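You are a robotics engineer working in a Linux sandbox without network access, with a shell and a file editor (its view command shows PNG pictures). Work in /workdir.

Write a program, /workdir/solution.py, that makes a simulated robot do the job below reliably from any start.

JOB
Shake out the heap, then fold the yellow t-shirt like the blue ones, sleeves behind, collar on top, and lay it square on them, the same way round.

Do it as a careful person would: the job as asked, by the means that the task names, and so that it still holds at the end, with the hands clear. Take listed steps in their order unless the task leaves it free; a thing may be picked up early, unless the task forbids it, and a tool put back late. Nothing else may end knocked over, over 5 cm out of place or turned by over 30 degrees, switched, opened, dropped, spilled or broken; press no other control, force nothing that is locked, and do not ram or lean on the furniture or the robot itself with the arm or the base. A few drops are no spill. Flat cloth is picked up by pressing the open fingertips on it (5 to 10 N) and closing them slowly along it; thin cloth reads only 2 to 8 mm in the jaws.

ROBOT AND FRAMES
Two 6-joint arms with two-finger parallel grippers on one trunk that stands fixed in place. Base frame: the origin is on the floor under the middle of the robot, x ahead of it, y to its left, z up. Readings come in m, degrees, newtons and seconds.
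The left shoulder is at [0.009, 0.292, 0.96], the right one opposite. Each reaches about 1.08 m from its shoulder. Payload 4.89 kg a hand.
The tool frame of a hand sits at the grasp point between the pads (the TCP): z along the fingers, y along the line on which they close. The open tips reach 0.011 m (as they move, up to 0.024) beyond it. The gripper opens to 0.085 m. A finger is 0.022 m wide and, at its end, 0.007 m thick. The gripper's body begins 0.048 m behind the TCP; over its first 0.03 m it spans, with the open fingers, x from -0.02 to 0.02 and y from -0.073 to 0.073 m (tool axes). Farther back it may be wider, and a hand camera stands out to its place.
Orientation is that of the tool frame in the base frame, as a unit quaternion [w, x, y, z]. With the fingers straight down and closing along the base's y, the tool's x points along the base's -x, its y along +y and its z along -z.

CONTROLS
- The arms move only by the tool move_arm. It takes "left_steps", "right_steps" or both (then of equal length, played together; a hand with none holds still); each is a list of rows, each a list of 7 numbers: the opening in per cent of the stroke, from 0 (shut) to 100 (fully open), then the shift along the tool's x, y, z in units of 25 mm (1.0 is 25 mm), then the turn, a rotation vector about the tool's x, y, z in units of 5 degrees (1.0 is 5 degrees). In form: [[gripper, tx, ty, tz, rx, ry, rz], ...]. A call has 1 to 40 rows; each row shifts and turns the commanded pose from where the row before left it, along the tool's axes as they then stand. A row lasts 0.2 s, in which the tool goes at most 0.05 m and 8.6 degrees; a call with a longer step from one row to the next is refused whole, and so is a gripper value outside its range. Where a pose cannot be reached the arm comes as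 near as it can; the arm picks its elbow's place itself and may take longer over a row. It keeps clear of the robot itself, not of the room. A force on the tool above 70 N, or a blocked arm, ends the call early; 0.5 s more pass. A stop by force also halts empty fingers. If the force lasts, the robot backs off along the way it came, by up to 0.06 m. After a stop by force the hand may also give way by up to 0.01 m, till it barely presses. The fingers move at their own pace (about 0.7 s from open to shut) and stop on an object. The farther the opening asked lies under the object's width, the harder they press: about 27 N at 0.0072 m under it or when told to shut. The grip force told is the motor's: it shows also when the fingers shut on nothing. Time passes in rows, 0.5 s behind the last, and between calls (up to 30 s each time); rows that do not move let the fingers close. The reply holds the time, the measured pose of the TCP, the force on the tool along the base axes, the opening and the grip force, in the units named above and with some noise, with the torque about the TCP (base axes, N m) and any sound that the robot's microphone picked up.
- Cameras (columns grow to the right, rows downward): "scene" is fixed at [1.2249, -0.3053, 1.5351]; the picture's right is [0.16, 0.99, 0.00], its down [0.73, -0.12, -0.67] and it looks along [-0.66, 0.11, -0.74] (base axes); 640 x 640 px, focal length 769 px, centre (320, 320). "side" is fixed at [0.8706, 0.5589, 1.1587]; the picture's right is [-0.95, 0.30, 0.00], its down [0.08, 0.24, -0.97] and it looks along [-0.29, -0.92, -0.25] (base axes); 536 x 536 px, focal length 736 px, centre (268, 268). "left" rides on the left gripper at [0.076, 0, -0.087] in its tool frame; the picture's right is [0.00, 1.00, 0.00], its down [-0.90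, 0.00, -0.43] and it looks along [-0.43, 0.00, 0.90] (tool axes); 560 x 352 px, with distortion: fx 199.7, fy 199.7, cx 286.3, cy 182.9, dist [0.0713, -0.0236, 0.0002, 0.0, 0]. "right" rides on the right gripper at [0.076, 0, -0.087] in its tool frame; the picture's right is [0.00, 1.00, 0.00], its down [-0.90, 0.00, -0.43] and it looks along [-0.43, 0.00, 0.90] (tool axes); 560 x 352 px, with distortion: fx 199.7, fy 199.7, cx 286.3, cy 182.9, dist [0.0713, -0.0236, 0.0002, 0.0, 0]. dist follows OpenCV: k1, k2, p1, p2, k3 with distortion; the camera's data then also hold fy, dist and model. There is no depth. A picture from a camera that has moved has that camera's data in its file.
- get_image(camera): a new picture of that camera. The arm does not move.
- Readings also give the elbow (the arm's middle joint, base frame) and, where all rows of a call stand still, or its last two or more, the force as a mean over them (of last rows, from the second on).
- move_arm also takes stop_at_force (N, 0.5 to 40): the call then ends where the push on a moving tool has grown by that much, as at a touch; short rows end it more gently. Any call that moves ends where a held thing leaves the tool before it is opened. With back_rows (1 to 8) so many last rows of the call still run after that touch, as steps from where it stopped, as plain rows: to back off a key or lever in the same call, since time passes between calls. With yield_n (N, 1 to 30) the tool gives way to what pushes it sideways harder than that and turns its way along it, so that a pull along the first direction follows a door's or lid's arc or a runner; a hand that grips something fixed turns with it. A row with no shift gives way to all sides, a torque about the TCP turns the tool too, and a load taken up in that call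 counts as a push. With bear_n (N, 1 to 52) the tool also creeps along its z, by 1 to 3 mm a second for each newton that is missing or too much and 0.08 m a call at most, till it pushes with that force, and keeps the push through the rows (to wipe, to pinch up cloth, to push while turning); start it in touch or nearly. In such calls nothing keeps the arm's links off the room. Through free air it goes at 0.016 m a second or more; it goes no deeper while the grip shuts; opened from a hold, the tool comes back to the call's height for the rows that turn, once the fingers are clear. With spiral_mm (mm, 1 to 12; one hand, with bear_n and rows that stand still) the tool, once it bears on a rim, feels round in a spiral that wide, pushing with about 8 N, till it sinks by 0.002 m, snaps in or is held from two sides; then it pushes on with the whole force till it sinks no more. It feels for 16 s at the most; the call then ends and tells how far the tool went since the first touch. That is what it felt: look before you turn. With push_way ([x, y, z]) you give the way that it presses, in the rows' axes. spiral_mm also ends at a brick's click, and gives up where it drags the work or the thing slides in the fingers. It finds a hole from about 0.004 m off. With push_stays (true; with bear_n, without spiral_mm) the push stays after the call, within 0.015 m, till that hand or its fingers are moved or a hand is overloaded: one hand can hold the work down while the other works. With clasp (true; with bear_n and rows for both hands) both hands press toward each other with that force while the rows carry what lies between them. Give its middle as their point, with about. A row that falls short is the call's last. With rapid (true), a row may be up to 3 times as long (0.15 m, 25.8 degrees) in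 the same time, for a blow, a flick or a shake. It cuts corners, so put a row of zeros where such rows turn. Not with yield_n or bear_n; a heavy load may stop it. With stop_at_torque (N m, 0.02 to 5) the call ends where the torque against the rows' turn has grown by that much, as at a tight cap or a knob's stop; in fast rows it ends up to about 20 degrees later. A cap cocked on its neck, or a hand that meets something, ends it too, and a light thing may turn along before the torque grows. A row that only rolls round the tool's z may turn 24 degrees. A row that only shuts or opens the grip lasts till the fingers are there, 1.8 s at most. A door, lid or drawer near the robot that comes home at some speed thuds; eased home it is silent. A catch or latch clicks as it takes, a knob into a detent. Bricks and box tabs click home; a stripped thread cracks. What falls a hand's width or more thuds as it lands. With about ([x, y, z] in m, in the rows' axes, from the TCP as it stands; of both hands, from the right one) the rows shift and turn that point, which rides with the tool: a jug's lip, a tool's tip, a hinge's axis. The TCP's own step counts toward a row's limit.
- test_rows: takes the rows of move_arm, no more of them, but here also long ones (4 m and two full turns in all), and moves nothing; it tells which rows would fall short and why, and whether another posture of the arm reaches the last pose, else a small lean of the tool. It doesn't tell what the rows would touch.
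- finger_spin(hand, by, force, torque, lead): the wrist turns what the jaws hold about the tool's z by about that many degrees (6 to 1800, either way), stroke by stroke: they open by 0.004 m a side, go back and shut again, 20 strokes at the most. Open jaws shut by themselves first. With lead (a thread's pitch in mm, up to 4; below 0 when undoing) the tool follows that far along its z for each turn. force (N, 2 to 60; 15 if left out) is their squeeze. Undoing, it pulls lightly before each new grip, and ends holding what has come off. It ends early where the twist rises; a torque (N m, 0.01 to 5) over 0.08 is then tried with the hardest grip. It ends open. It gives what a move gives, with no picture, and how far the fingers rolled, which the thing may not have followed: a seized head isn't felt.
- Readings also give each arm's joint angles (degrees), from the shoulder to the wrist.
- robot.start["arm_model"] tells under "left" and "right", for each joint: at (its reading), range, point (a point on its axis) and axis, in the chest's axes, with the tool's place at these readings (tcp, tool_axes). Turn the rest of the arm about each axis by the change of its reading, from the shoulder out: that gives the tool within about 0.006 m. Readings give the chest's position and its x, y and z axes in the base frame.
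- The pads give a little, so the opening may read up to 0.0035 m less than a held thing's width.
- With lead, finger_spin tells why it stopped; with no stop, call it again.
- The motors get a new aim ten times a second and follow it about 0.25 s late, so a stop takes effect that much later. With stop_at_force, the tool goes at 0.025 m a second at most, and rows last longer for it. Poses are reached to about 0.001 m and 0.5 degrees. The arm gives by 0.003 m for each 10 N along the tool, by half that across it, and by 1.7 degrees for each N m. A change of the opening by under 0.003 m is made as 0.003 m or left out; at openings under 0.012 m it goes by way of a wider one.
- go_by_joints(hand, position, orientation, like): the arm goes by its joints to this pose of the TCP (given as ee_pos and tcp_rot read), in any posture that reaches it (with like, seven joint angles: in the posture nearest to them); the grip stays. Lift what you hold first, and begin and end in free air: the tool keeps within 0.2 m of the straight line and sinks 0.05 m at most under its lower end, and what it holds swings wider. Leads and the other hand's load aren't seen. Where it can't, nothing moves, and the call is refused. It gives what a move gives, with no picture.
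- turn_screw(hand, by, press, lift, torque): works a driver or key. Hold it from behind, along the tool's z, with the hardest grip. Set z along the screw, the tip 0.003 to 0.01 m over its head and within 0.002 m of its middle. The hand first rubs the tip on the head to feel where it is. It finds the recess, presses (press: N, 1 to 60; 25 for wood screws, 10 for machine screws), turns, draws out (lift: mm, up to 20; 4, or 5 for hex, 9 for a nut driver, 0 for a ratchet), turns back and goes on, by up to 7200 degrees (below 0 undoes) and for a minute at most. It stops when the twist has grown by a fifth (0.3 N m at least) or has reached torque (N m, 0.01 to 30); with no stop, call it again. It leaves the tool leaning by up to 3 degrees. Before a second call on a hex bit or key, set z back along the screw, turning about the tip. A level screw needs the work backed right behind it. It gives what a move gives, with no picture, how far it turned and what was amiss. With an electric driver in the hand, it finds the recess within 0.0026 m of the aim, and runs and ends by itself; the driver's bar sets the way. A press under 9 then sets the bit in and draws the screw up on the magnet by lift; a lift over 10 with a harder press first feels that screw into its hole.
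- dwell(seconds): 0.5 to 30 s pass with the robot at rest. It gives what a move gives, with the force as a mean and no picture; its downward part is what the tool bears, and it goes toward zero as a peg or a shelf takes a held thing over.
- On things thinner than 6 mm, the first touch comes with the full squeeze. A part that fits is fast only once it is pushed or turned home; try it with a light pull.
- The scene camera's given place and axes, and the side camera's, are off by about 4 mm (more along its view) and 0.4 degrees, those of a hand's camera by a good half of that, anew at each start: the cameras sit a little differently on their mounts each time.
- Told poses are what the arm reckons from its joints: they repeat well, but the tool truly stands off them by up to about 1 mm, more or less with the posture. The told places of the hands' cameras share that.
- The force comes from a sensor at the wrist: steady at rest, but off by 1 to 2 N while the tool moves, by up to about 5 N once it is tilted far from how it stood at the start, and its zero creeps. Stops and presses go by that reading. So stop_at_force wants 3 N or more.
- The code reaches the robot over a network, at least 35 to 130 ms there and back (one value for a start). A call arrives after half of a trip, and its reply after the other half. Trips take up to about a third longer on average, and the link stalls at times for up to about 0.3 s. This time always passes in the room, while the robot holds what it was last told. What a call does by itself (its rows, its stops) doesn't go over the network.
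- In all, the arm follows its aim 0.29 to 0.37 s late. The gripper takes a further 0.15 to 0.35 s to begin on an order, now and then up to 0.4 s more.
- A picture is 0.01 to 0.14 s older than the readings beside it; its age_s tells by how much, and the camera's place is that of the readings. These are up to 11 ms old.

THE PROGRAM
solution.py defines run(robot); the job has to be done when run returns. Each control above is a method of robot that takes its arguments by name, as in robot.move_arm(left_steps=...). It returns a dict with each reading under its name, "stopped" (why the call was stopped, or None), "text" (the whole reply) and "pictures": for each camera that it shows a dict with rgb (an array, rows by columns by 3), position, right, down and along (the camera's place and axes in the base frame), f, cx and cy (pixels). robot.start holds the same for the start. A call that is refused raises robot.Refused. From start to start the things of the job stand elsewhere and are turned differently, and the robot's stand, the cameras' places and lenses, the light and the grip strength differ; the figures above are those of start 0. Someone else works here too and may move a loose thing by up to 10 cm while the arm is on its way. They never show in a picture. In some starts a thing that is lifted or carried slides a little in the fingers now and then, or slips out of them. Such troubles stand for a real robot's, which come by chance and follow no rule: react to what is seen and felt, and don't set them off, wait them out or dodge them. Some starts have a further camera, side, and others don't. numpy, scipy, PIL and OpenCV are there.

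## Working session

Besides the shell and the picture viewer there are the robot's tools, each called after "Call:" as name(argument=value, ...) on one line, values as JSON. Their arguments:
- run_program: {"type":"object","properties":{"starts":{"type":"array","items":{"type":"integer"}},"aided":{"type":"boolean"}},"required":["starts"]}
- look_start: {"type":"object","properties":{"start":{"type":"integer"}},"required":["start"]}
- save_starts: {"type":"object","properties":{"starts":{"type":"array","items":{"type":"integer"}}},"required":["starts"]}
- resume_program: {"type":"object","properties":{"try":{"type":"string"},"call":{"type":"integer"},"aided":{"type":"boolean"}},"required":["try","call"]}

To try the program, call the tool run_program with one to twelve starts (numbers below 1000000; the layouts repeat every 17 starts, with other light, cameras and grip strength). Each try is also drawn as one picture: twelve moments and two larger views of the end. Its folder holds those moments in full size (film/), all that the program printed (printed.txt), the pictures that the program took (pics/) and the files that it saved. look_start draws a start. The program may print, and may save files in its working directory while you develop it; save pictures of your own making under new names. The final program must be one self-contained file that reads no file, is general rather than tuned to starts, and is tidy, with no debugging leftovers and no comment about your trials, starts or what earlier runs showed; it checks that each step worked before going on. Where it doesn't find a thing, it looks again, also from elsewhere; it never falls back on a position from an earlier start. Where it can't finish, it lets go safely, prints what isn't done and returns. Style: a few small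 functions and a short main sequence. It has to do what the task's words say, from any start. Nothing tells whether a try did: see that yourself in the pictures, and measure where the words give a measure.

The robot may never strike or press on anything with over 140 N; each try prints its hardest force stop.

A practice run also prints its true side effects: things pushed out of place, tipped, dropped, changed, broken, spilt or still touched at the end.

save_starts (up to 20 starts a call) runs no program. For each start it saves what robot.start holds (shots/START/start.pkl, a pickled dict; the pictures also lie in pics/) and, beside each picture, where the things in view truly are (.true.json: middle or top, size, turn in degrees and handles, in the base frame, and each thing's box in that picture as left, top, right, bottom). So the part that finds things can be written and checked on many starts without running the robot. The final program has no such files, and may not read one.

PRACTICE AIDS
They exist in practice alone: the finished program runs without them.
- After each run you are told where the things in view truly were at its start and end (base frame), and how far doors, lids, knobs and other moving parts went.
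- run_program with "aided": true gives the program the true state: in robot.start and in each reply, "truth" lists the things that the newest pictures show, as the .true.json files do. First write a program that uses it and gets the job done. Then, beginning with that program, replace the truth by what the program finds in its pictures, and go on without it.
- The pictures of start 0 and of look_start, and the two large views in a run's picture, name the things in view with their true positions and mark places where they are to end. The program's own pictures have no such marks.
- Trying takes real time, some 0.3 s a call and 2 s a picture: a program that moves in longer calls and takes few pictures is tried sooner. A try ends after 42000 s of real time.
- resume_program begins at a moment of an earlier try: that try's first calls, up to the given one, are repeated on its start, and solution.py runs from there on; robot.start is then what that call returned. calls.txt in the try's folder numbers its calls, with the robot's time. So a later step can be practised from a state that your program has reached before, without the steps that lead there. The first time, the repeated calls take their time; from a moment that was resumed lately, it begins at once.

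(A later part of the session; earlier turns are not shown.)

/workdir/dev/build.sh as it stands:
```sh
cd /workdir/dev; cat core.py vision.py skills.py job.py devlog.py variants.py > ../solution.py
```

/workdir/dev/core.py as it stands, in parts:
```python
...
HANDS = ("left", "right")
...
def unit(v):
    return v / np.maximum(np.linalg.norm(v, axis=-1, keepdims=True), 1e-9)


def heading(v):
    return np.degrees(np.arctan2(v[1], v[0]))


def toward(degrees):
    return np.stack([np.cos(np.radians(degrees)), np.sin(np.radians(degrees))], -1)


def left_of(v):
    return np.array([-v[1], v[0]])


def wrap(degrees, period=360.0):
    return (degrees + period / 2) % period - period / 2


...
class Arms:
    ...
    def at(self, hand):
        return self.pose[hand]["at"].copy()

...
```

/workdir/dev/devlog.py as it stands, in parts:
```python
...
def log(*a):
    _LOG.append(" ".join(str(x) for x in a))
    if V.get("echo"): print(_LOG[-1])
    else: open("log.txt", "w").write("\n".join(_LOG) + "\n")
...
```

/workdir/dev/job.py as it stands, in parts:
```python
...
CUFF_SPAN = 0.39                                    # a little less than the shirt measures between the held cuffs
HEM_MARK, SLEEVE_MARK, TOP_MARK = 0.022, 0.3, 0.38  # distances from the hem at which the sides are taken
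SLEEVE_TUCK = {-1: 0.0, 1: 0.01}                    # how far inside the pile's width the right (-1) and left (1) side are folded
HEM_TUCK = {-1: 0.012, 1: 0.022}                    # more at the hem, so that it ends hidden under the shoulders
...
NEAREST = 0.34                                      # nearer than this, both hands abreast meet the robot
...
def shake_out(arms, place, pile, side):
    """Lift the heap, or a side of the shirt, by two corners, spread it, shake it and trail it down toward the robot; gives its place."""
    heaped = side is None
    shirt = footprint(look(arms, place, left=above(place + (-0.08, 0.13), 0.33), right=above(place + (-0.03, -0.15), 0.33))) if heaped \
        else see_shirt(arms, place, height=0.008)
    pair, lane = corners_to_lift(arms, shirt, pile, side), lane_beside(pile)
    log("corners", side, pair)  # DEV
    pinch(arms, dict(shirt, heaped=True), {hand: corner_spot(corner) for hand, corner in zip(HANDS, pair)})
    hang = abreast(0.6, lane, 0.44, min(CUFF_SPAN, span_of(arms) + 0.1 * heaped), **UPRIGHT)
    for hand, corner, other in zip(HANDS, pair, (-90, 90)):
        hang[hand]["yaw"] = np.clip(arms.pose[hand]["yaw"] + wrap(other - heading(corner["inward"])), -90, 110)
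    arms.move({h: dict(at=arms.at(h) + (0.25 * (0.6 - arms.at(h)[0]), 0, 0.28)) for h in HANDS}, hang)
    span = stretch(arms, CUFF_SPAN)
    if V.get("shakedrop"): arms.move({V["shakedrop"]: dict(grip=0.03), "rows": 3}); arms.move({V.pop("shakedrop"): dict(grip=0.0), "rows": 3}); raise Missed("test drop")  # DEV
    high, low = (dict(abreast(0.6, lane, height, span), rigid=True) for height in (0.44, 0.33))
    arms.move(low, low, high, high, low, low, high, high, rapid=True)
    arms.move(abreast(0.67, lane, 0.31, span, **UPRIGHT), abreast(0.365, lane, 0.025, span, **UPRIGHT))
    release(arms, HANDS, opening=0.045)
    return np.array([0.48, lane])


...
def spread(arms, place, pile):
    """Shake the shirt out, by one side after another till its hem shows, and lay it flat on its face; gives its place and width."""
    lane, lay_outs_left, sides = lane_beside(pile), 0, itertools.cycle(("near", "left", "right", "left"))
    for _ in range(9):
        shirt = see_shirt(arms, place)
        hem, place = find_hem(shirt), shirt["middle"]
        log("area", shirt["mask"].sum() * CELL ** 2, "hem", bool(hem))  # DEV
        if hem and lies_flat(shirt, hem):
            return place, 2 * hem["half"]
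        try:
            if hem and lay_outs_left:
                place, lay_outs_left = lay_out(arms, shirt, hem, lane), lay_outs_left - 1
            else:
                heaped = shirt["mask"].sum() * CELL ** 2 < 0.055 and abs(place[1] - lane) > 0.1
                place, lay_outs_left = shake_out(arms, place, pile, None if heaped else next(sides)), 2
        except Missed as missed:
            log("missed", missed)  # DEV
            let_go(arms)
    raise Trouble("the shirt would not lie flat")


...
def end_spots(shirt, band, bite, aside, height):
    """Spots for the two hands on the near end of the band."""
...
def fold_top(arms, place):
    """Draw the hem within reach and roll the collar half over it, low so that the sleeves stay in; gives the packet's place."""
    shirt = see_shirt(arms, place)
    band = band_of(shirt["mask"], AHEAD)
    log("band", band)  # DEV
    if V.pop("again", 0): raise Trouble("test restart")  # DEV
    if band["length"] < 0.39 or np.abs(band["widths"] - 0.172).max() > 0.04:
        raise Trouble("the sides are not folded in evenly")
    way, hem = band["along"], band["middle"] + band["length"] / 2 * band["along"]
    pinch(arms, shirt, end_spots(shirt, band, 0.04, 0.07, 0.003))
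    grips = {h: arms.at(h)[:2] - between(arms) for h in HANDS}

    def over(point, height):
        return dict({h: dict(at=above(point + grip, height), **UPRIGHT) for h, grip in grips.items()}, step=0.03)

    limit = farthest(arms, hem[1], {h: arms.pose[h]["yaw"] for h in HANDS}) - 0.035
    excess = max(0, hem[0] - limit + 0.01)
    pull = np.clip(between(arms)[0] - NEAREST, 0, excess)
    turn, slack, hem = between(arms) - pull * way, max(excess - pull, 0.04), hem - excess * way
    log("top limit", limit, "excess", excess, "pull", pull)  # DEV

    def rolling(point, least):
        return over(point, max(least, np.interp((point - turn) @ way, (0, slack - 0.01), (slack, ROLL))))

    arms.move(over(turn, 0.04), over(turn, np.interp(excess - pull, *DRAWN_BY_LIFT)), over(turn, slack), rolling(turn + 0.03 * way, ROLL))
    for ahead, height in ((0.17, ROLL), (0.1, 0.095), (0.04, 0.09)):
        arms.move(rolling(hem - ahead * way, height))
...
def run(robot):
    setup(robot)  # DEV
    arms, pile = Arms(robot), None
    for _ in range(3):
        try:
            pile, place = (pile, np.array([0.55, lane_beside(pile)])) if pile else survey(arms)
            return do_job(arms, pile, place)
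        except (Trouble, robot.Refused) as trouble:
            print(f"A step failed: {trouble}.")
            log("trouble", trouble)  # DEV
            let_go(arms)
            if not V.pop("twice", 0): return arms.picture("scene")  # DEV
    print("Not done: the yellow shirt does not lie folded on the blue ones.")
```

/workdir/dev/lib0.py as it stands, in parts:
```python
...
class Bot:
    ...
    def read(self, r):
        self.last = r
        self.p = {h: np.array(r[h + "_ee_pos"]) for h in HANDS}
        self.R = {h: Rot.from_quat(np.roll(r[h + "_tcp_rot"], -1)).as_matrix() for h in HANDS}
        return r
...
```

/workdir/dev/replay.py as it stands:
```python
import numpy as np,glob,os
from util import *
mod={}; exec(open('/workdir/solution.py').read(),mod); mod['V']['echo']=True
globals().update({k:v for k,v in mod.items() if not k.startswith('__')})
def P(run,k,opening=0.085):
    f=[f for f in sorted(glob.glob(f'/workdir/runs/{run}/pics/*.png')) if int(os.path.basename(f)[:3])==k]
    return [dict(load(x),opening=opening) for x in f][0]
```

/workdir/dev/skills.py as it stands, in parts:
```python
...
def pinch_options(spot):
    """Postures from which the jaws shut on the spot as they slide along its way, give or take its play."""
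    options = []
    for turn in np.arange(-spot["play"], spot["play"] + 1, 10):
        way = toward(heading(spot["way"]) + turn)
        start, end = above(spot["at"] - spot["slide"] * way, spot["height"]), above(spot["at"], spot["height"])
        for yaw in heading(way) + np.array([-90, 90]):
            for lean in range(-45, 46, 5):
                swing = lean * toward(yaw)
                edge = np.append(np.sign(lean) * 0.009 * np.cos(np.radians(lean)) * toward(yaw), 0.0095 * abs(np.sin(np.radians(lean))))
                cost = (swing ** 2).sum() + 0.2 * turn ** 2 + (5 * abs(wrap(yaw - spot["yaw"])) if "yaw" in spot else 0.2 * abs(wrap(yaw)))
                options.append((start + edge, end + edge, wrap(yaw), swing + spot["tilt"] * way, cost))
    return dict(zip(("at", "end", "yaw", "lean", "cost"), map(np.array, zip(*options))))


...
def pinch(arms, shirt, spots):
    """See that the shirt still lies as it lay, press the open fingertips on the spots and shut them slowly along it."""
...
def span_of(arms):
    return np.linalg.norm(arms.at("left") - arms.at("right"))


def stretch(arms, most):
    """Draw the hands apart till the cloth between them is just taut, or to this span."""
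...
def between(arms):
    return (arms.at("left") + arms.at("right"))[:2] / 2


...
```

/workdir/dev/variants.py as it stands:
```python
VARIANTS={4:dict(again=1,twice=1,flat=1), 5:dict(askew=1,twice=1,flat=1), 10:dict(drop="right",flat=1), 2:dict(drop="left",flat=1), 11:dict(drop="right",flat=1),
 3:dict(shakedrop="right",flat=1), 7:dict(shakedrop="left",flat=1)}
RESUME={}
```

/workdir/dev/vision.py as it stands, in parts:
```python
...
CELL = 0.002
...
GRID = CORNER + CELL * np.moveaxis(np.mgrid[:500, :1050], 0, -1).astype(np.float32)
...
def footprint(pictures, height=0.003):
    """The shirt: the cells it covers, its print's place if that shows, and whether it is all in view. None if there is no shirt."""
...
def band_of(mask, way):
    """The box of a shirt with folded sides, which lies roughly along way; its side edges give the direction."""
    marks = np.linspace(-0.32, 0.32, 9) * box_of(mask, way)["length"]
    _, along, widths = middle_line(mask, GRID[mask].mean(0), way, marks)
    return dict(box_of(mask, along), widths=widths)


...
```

```bash
cd /workdir/dev; cat > /tmp/t16.py <<'E'
import sys; sys.path.insert(0,'/workdir/dev')
from replay import *
import json,re
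def sides(mask,along):
    ax=np.c_[along,left_of(along)]; c=GRID[mask].mean(0); uv=(GRID[mask]-c)@ax
    us=np.arange(uv[:,0].min()+0.012,uv[:,0].max()-0.03,0.004)
    L=np.array([uv[np.abs(uv[:,0]-u)<0.002,1].max() for u in us]); R=np.array([-uv[np.abs(uv[:,0]-u)<0.002,1].min() for u in us])
    return uv,L,R
R_={}
for d in sorted(sum([glob.glob(f'/workdir/runs/{p}_start*') for p in sys.argv[1:]],[])):
    run=os.path.basename(d); T=open(d+'/printed.txt').read()
    if 'lies folded' not in T or 'does not' in T: continue
    fs=sorted(glob.glob(d+'/pics/*.png'))
    Q=[(int(os.path.basename(f)[:3]),os.path.basename(f)[4:-4]) for f in fs]
    f=footprint([P(run,[p[0] for p in Q if p[1]=='right'][-1])],0.058)['mask']
    lg=open(d+'/log.txt').read(); m=re.findall(r'\npile \[.*?\] \[\s*(\S+)\s+(\S+?)\s*\]',lg)[-1]; pa=unit(np.array(m,float))
    g=band_of(f,pa); uv,L,R=sides(f,g['along'])
    lo,hi=np.percentile(uv,[2,98],axis=0); st=np.r_[lo-uv.min(0),uv.max(0)-hi]
    row=[L.max()-np.median(L),R.max()-np.median(R),(L+R)[:5].mean(),np.median(L+R),L.max()+R.max(),wrap(heading(g['along'])-heading(pa))]
    print(f"{run:16s} L{int(run.split('start')[1])%17:2d} out L {row[0]:.3f} R {row[1]:.3f} | fold w {row[2]:.3f} median w {row[3]:.3f} max w {row[4]:.3f} turn {row[5]:5.1f} | beyond 2% {np.round(st,3)}")
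    R_.setdefault(run[:3],[]).append(row)
for k,v in R_.items(): print(k,np.round(np.mean(v,0),4),np.round(np.std(v,0),4))
E
python /tmp/t16.py 025 026 027
```

```text
025_start17495   L 2 out L 0.006 R 0.005 | fold w 0.159 median w 0.176 max w 0.189 turn  -1.5 | beyond 2% [0.005 0.009 0.011 0.008]
025_start210061  L 9 out L 0.008 R 0.005 | fold w 0.173 median w 0.185 max w 0.197 turn   1.1 | beyond 2% [0.006 0.008 0.016 0.01 ]
025_start275468  L 0 out L 0.006 R 0.003 | fold w 0.165 median w 0.172 max w 0.180 turn   0.4 | beyond 2% [0.007 0.006 0.02  0.008]
025_start430613  L 3 out L 0.008 R 0.009 | fold w 0.159 median w 0.177 max w 0.193 turn  -0.5 | beyond 2% [0.009 0.01  0.013 0.01 ]
025_start435517  L11 out L 0.006 R 0.005 | fold w 0.164 median w 0.177 max w 0.187 turn   0.3 | beyond 2% [0.006 0.009 0.014 0.009]
025_start549108  L 8 out L 0.002 R 0.005 | fold w 0.164 median w 0.175 max w 0.183 turn  -1.0 | beyond 2% [0.006 0.007 0.012 0.006]
025_start606692  L13 out L 0.005 R 0.006 | fold w 0.170 median w 0.186 max w 0.197 turn  -1.8 | beyond 2% [0.006 0.009 0.015 0.008]
025_start638400  L16 out L 0.003 R 0.002 | fold w 0.171 median w 0.192 max w 0.200 turn  -1.8 | beyond 2% [0.009 0.008 0.015 0.009]
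025_start651719  L 7 out L 0.004 R 0.004 | fold w 0.179 median w 0.184 max w 0.191 turn  -0.1 | beyond 2% [0.006 0.006 0.012 0.008]
025_start736547  L 5 out L 0.008 R 0.005 | fold w 0.167 median w 0.181 max w 0.195 turn  -0.3 | beyond 2% [0.005 0.009 0.016 0.01 ]
025_start950097  L 1 out L 0.002 R 0.002 | fold w 0.171 median w 0.182 max w 0.187 turn   0.3 | beyond 2% [0.006 0.006 0.012 0.006]
026_start149718  L16 out L 0.007 R 0.009 | fold w 0.170 median w 0.193 max w 0.209 turn   1.4 | beyond 2% [0.007 0.011 0.016 0.01 ]
026_start265774  L13 out L 0.003 R 0.002 | fold w 0.171 median w 0.176 max w 0.182 turn   2.4 | beyond 2% [0.005 0.005 0.018 0.006]
026_start372941  L12 out L 0.003 R 0.004 | fold w 0.170 median w 0.180 max w 0.187 turn  -2.6 | beyond 2% [0.006 0.007 0.013 0.007]
026_start485613  L 8 out L 0.002 R 0.003 | fold w 0.176 median w 0.179 max w 0.184 turn   0.4 | beyond 2% [0.009 0.006 0.015 0.006]
026_start576856  L12 out L 0.011 R 0.011 | fold w 0.164 median w 0.184 max w 0.206 turn  -3.5 | beyond 2% [0.008 0.012 0.018 0.012]
026_start637067  L 9 out L 0.005 R 0.003 | fold w 0.163 median w 0.173 max w 0.181 turn   1.5 | beyond 2% [0.007 0.006 0.019 0.007]
026_start686619  L 6 out L 0.008 R 0.009 | fold w 0.160 median w 0.182 max w 0.199 turn   0.3 | beyond 2% [0.007 0.013 0.016 0.01 ]
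026_start709408  L15 out L 0.002 R 0.001 | fold w 0.176 median w 0.192 max w 0.195 turn  -2.2 | beyond 2% [0.006 0.005 0.012 0.006]
026_start738052  L14 out L 0.004 R 0.001 | fold w 0.178 median w 0.180 max w 0.186 turn   2.2 | beyond 2% [0.008 0.005 0.012 0.008]
027_start122387  L 4 out L 0.003 R 0.004 | fold w 0.150 median w 0.156 max w 0.163 turn   2.8 | beyond 2% [0.006 0.007 0.015 0.006]
027_start206133  L 8 out L 0.004 R 0.002 | fold w 0.163 median w 0.172 max w 0.179 turn   2.7 | beyond 2% [0.006 0.006 0.013 0.007]
027_start445970  L 9 out L 0.002 R 0.002 | fold w 0.161 median w 0.166 max w 0.169 turn   0.9 | beyond 2% [0.006 0.005 0.012 0.005]
027_start454137  L16 out L 0.003 R 0.006 | fold w 0.162 median w 0.178 max w 0.187 turn  -2.4 | beyond 2% [0.007 0.008 0.016 0.008]
027_start698831  L12 out L 0.005 R 0.005 | fold w 0.162 median w 0.180 max w 0.191 turn  -2.4 | beyond 2% [0.006 0.008 0.017 0.008]
027_start899551  L13 out L 0.006 R 0.008 | fold w 0.163 median w 0.177 max w 0.191 turn   3.0 | beyond 2% [0.009 0.009 0.014 0.009]
025 [ 0.0054  0.0046  0.1674  0.1807  0.1908 -0.4331] [0.002  0.0019 0.0059 0.0055 0.0059 0.929 ]
026 [ 0.0051  0.0047  0.1697  0.1822  0.192  -0.0259] [0.0029 0.0036 0.006  0.0063 0.01   2.0817]
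027 [0.0036 0.0045 0.1601 0.1714 0.1799 0.7742] [1.5000e-03 2.2000e-03 4.7000e-03 8.4000e-03 1.0700e-02 2.3536e+00]
```

```bash
cd /workdir/dev; python -m black --version; python -m yapf --version; python -m autopep8 --version; python -m pyflakes --version; python --version; cat core.py vision.py skills.py job.py | grep -v "# DEV" | awk '{l=length($0); n++; if(l>100)a++; if(l>110)b++; if(l>120)c++; if(l>130)d++; if(l>140)e++} END{print n,a,b,c,d,e}'; cat mock2.py; cat mockall.py; cat replay.py | head -30
```

```text
Python 3.13.15
927 154 103 54 22 6
"""offline dry run with flat decals for the cloth"""
import pickle, json, sys, time, numpy as np, cv2
from scipy.spatial.transform import Rotation as Rot
class Refused(Exception): pass
HALF=np.array([(0,.16),(.25,.16),(.25,.2),(.32,.205),(.38,.15),(.43,.06),(.415,0)])
FLAT=np.vstack([HALF,HALF[-2::-1]*[1,-1]])
FLOP=np.array([(0,.16),(.22,.16),(.24,.22),(.29,.22),(.29,-.22),(.24,-.22),(.22,-.16),(0,-.16)])
class Mock:
    Refused=Refused
    def __init__(s,n,mod):
        s.start=pickle.load(open(f'/workdir/shots/{n}/start.pkl','rb')); s.mod=mod
        seen={}
        for c in ['scene','left','right','side']:
            for th in json.load(open(f'/workdir/shots/{n}/pics/000_{c}.true.json'))['things']: seen[(th['name'],tuple(th['centre']))]=th
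        s.th=list(seen.values()); s.r=dict(s.start); s.r['pictures']={}
        y=s.th[0]; c=np.array(y['centre'][:2]); oc=np.array(y['own_corners'])[:,:2]
        d=(oc[2]-oc[3])/np.linalg.norm(oc[2]-oc[3]); n_=np.array([-d[1],d[0]]); A=oc[2]+.025*d; B=oc[3]-.025*d
        s.poly=np.array([A,A-.06*d+.06*n_,A-.1*d+.09*n_,B+.1*d+.09*n_,B+.06*d+.06*n_,B,B+.06*d-.06*n_,B+.1*d-.09*n_,A-.1*d-.09*n_,A-.06*d-.06*n_]); s.releases=0
        s.pile=[t for t in s.th if 'blue' in t['name']][0]; s.collar=None
    def move_arm(s,left_steps=None,right_steps=None,rapid=False,**kw):
        r=dict(s.r); r['stopped']=None; rel=False
        for h,rows in (('left',left_steps),('right',right_steps)):
            if not rows: continue
            assert len(rows)<=40
            p=np.array(r[h+'_ee_pos']); R=Rot.from_quat(np.roll(r[h+'_tcp_rot'],-1)).as_matrix()
            taut='stop_at_force' in kw and np.linalg.norm(np.array(s.r['left_ee_pos'])-s.r['right_ee_pos'])>0.36
            if taut: rows=rows[:1]; r['stopped']='force'
            r[h+'_ft_force']=[0,(-3 if h=='left' else 3)*int(taut),0]
            for i,row in enumerate(rows):
                k=3 if rapid else 1
                assert np.linalg.norm(row[1:4])<=2*k and np.linalg.norm(row[4:])*5<=8.6*k and 0<=row[0]<=100,row
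                p=p+R@np.array(row[1:4])*0.025; R=R@Rot.from_rotvec(np.array(row[4:])*5,degrees=True).as_matrix()
            if r[h+'_width']<0.005 and rows[-1][0]>10: rel=True
            r[h+'_width']=max(0.004,rows[-1][0]*0.00085)
            r[h+'_ee_pos']=p.tolist(); r[h+'_tcp_rot']=np.roll(Rot.from_matrix(R).as_quat(),1).tolist(); n=len(rows)
        if kw.get('bear_n')==4: s.poly=s.poly+(np.array(r['left_ee_pos'])-s.r['left_ee_pos'])[:2]
        if rel: s.released((np.array(s.r['left_ee_pos'])+s.r['right_ee_pos'])[:2]/2)
        if s.releases==6 and r['left_width']<0.005 and r['left_ee_pos'][2]>0.94 and not rel: s.poly[:,0]=np.minimum(s.poly[:,0],r['left_ee_pos'][0]+0.21)
        r['clock']+=0.2*n+0.6; s.r=r; return r
    def released(s,m):
        s.releases+=1
        if s.releases==1: s.poly=FLOP*[-1,1]+m+[0.25,0]
        if s.releases==2: s.origin=m+[0.026,0]; s.poly=FLAT*[-1,1]+s.origin
        if s.releases in (3,4,5,6):
            k=-1 if s.releases<5 else 1; v=(s.poly[:,1]-s.origin[1])*k; s.poly[:,1]=s.origin[1]+k*np.minimum(v,np.where((s.poly[:,0]>s.origin[0]-0.1)&(s.releases%2==1),0.15,0.09))
        if s.releases==7:
            x=s.poly[:,0].max() if s.mod['V'].get('way')!='A' else s.poly[:,0].max()-0.21
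            s.poly=np.array([(x,.09),(x-.22,.09),(x-.22,-.09),(x,-.09)])+[0,s.origin[1]]; s.z=0.75
        if s.releases==8:
            a=np.radians(s.pile['yaw']+90); M=np.array([[np.cos(a),np.sin(a)],[-np.sin(a),np.cos(a)]])
            s.poly=np.array([(-.03,.09),(.19,.09),(.19,-.09),(-.03,-.09)])@M+m; s.z=0.797
    def get_image(s,camera):
        if camera not in('left','right'): return dict(s.r,pictures={camera:s.start['pictures'][camera]})
        p=np.array(s.r[camera+'_ee_pos']); R=Rot.from_quat(np.roll(s.r[camera+'_tcp_rot'],-1)).as_matrix()
        pic=dict(s.start['pictures'][camera],position=p+R@[.076,0,-.087],right=R@[0,1,0],down=R@[-.9023,0,-.4311],along=R@[-.4311,0,.9023])
        im=np.full((352,560,3),(130,150,155),np.uint8)
        from util import project
        def draw(poly,z,col):
            pts=np.vstack([np.linspace(a,b,20) for a,b in zip(poly,np.roll(poly,-1,0))])
            u,v=project(pic,np.c_[pts,np.full(len(pts),z)])
            ok=u>-9e3
            if ok.sum()>2: cv2.fillPoly(im,[np.rint(np.c_[u,v][ok]*16).astype(np.int32)],col,cv2.LINE_AA,4)
        a=np.radians(s.pile['yaw']+90); M=np.array([[np.cos(a),np.sin(a)],[-np.sin(a),np.cos(a)]])
        draw(np.array([(-.112,-.088),(.10,-.088),(.10,.088),(-.112,.088)])@M+s.pile['centre'][:2],.782,(60,125,185))
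        draw(np.array([(.05,-.04),(.06,-.04),(.06,.04),(.05,.04)])@M+s.pile['centre'][:2],.782,(40,95,150))
        if not (s.releases==7 and s.r['left_width']<0.005): draw(s.poly,getattr(s,'z',.742),(220,170,50))
        if s.releases>=7 and s.r['left_width']>0.005: draw(s.poly.mean(0)+np.array([(0,0),(.03,0),(.03,.03),(0,.03)]),s.z,(230,70,50))
        pic['rgb']=im
        return dict(pictures={camera:pic})
if __name__=='__main__':
    for n in sys.argv[1:]:
        mod={}; exec(open('/workdir/solution.py').read(),mod)
        if 'V' in mod: mod['V']['echo']=True
        t=time.time(); m=Mock(int(n),mod); print('START',n); mod['run'](m); print('END clock',round(m.r['clock']),'cpu',round(time.time()-t,1))
import sys,io,contextlib
from mock2 import *
for n in map(int,sys.argv[1:]):
    mod={}; exec(open('/workdir/solution.py').read(),mod)
    mod['V']['echo']=True; m=Mock(n,mod); b=io.StringIO()
    try:
        with contextlib.redirect_stdout(b): mod['run'](m)
    except Exception:
        import traceback; traceback.print_exc()
    L=b.getvalue().split('\n'); open(f'/tmp/m{n}.txt','w').write(b.getvalue().replace(' F[0, 0, 0]',''))
    inf=[l for l in L if 'infeas' in l]
    print('START',n,round(m.r['clock']),[l[:60] for l in L if any(k in l for k in ('trouble','lane ','hem end','top limit','missed','pile now'))],len(inf),inf[:1],inf[-1:])
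import numpy as np,glob,os
from util import *
mod={}; exec(open('/workdir/solution.py').read(),mod); mod['V']['echo']=True
globals().update({k:v for k,v in mod.items() if not k.startswith('__')})
def P(run,k,opening=0.085):
    f=[f for f in sorted(glob.glob(f'/workdir/runs/{run}/pics/*.png')) if int(os.path.basename(f)[:3])==k]
    return [dict(load(x),opening=opening) for x in f][0]
python3.13: No module named black
python3.13: No module named yapf
python3.13: No module named autopep8
python3.13: No module named pyflakes
```

```bash
cd /workdir/dev; cp job.py old_job12.py; cp skills.py old_skills12.py; python - <<'E'
s=open('skills.py').read()
old="edge = np.append(np.sign(lean) * 0.009 * np.cos(np.radians(lean)) * toward(yaw), 0.0095 * abs(np.sin(np.radians(lean))))"
new="edge = np.append(0.009 * np.clip(lean / 15, -1, 1) * np.cos(np.radians(lean)) * toward(yaw), 0.0095 * abs(np.sin(np.radians(lean))))"
assert old in s; s=s.replace(old,new); open('skills.py','w').write(s)
s=open('job.py').read()
def rep(a,b):
    global s
    assert a in s,a; s=s.replace(a,b)
rep("SLEEVE_TUCK = {-1: 0.0, 1: 0.01} ","SLEEVE_TUCK = {-1: 0.0, 1: 0.006}")
rep('''    pinch(arms, shirt, end_spots(shirt, band, 0.04, 0.07, 0.003))
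    grips = {h: arms.at(h)[:2] - between(arms) for h in HANDS}
''','''    spots = end_spots(shirt, band, 0.04, 0.07, 0.003)
    pinch(arms, shirt, spots)
    collar = between(arms) + ((spots["left"]["at"] + spots["right"]["at"]) / 2 - between(arms)) @ left_of(way) * left_of(way)
    grips = {h: arms.at(h)[:2] - collar for h in HANDS}
''')
rep('''    pull = np.clip(between(arms)[0] - NEAREST, 0, excess)
    turn, slack, hem = between(arms) - pull * way,''','''    pull = np.clip(collar[0] - NEAREST, 0, excess)
    turn, slack, hem = collar - pull * way,''')
rep('''    span = stretch(arms, CUFF_SPAN)
''','''    span = stretch(arms, CUFF_SPAN) if shirt["mask"].sum() * CELL ** 2 < 0.1 else span_of(arms)
''')
rep('''shake_out(arms, place, pile, None if heaped else next(sides)), 2''','''shake_out(arms, place, pile, None if heaped else "near" if hem and not shirt["prints"] else next(sides)), 2''')
rep("    for _ in range(3):\n        try:\n            pile, place","    for _ in range(2):\n        try:\n            pile, place")
open('job.py','w').write(s)
E
echo 'VARIANTS={}
RESUME={}' > variants.py; bash build.sh; (timeout 560 python mockall.py 0 1 2 3 4 5 6 7 8 9 10 11 12 13 14 15 16 2>&1 | cut -c1-330); grep -h -E "y-?[0-9]+ l.* w4[0-9]" /tmp/m13.txt /tmp/m12.txt /tmp/m8.txt /tmp/m0.txt| head -20
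```

```text
START 0 162 ['hem end 0.755 0', 'top limit 0.765 excess 0.03000001525878903 pull 0.0300000152', 'pile now (array([-0.001,  0.   ]), np.float64(-0.12239837646'] 0 [] []
START 1 163 ['hem end 0.755 0', 'top limit 0.6549999999999999 excess 0.13386045117871526 pull', 'pile now (array([-0.001, -0.   ]), np.float64(0.076587677001'] 2 ["   infeasible 0.0008 {'left': array([0.781, 0.649, 0.748]), 'right': array([0.781, 0.363, 0.748])}"] ["   infeasible 0.0008 {'left': array([0.781, 0.649, 0.748]), 'ri
START 2 160 ['hem end 0.755 0', 'top limit 0.765 excess 0.025884106960028956 pull 0.025884106', 'pile now (array([-0.001, -0.   ]), np.float64(-0.03316116333'] 0 [] []
START 3 161 ['hem end 0.755 0', 'top limit 0.755 excess 0.035869719262131665 pull 0.035869719', 'pile now (array([-0.001, -0.   ]), np.float64(0.025562286376'] 0 [] []
START 4 159 ['hem end 0.755 0', 'top limit 0.765 excess 0.02987404673248594 pull 0.0298740467', 'pile now (array([-0.001, -0.   ]), np.float64(-0.11156463623'] 0 [] []
START 5 164 ['hem end 0.755 0', 'top limit 0.6449999999999999 excess 0.14600000715255745 pull', 'pile now (array([-0.001, -0.   ]), np.float64(0.005968093872'] 2 ["   infeasible 0.0009 {'left': array([0.781, 0.655, 0.748]), 'right': array([0.781, 0.369, 0.748])}"] ["   infeasible 0.0009 {'left': array([0.781, 0.655, 0.748]), 'ri
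START 6 159 ['hem end 0.755 0', 'top limit 0.745 excess 0.04600000715255736 pull 0.0460000071', 'pile now (array([-0.001,  0.   ]), np.float64(-0.10088443756'] 0 [] []
START 7 162 ['hem end 0.755 0', 'top limit 0.765 excess 0.03000001525878903 pull 0.0300000152', 'pile now (array([-0.001,  0.   ]), np.float64(-0.22984313964'] 0 [] []
START 8 161 ['hem end 0.755 0', 'top limit 0.705 excess 0.08600000715255739 pull 0.0450000108', 'pile now (array([-0.001,  0.   ]), np.float64(0.128631591796'] 0 [] []
START 9 161 ['hem end 0.755 0', 'top limit 0.755 excess 0.03600000715255735 pull 0.0360000071', 'pile now (array([-0.001, -0.   ]), np.float64(-0.22744369506'] 0 [] []
START 10 161 ['hem end 0.755 0', 'top limit 0.765 excess 0.03000001525878903 pull 0.0300000152', 'pile now (array([-0.001,  0.   ]), np.float64(-0.15079498291'] 0 [] []
START 11 158 ['hem end 0.755 0', 'top limit 0.765 excess 0.029874046342630793 pull 0.029874046', 'pile now (array([-0.001,  0.   ]), np.float64(-0.11677694320'] 0 [] []
START 12 174 ['hem end 0.71 0', 'top limit 0.5949999999999999 excess 0.2180000219345094 pull ', 'pile now (array([-0.001, -0.   ]), np.float64(-0.00309371948'] 0 [] []
START 13 159 ['hem end 0.755 0', 'top limit 0.765 excess 0.03000001525878903 pull 0.0300000152', 'pile now (array([-0.002, -0.   ]), np.float64(0.0), 0.215999'] 0 [] []
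START 14 161 ['hem end 0.755 0', 'top limit 0.765 excess 0.025884090685908683 pull 0.025884090', 'pile now (array([-0.001,  0.   ]), np.float64(-3.05175781143'] 0 [] []
START 15 162 ['hem end 0.755 0', 'top limit 0.765 excess 0.03000001525878903 pull 0.0300000152', 'pile now (array([-0.001, -0.   ]), np.float64(0.085465312004'] 0 [] []
START 16 177 ['hem end 0.7 0', 'top limit 0.5349999999999998 excess 0.2800000557899477 pull ', 'pile now (array([-0.001, -0.   ]), np.float64(0.164056777954'] 14 ["   infeasible 0.0034 {'left': array([0.606, 0.707, 0.742]), 'right': array([0.607, 0.421, 0.745])}"] ["   infeasible 0.0003 {'left': array([0.703, 0.702, 0.748]), 'ri
[    1s   32.8]  7r l:[0.365, 0.517, 0.824] y-90 l[0, 0] w45.0 r:[0.365, 0.127, 0.824] y-90 l[0, 0] w45.0 
[    4s  117.6] 15r l:[0.369, 0.392, 0.822] y-90 l[6, 0] w44.0 r:[0.369, 0.252, 0.822] y90 l[6, 0] w44.0 
[    4s  119.0]  4r l:[0.369, 0.392, 0.743] y-90 l[6, 0] w44.0 r:[0.369, 0.252, 0.743] y90 l[6, 0] w44.0 
[    1s   32.8]  7r l:[0.365, 0.749, 0.824] y-90 l[0, 0] w45.0 r:[0.365, 0.359, 0.824] y-90 l[0, 0] w45.0 
[    4s  130.4] 19r l:[0.389, 0.62, 0.822] y-90 l[6, 0] w44.0 r:[0.388, 0.479, 0.824] y110 l[2, 11] w44.0 
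[    4s  131.8]  4r l:[0.389, 0.62, 0.743] y-90 l[6, 0] w44.0 r:[0.388, 0.479, 0.745] y110 l[2, 11] w44.0 
[    1s   32.8]  7r l:[0.365, 0.658, 0.824] y-90 l[0, 0] w45.0 r:[0.365, 0.268, 0.824] y-90 l[0, 0] w45.0 
[    4s  119.8] 18r l:[0.365, 0.53, 0.822] y-90 l[6, 0] w44.0 r:[0.365, 0.396, 0.824] y90 l[6, 10] w44.0 
[    4s  121.2]  4r l:[0.365, 0.53, 0.743] y-90 l[6, 0] w44.0 r:[0.365, 0.396, 0.745] y90 l[6, 10] w44.0 
[    1s   36.2]  7r l:[0.365, 0.395, 0.824] y-90 l[0, 0] w45.0 r:[0.365, 0.005, 0.824] y-50 l[0, 0] w45.0 
[    4s  120.0] 13r l:[0.369, 0.27, 0.822] y-90 l[6, 0] w44.0 r:[0.369, 0.13, 0.822] y90 l[6, 0] w44.0 
[    4s  121.4]  4r l:[0.369, 0.27, 0.743] y-90 l[6, 0] w44.0 r:[0.369, 0.13, 0.743] y90 l[6, 0] w44.0 
```

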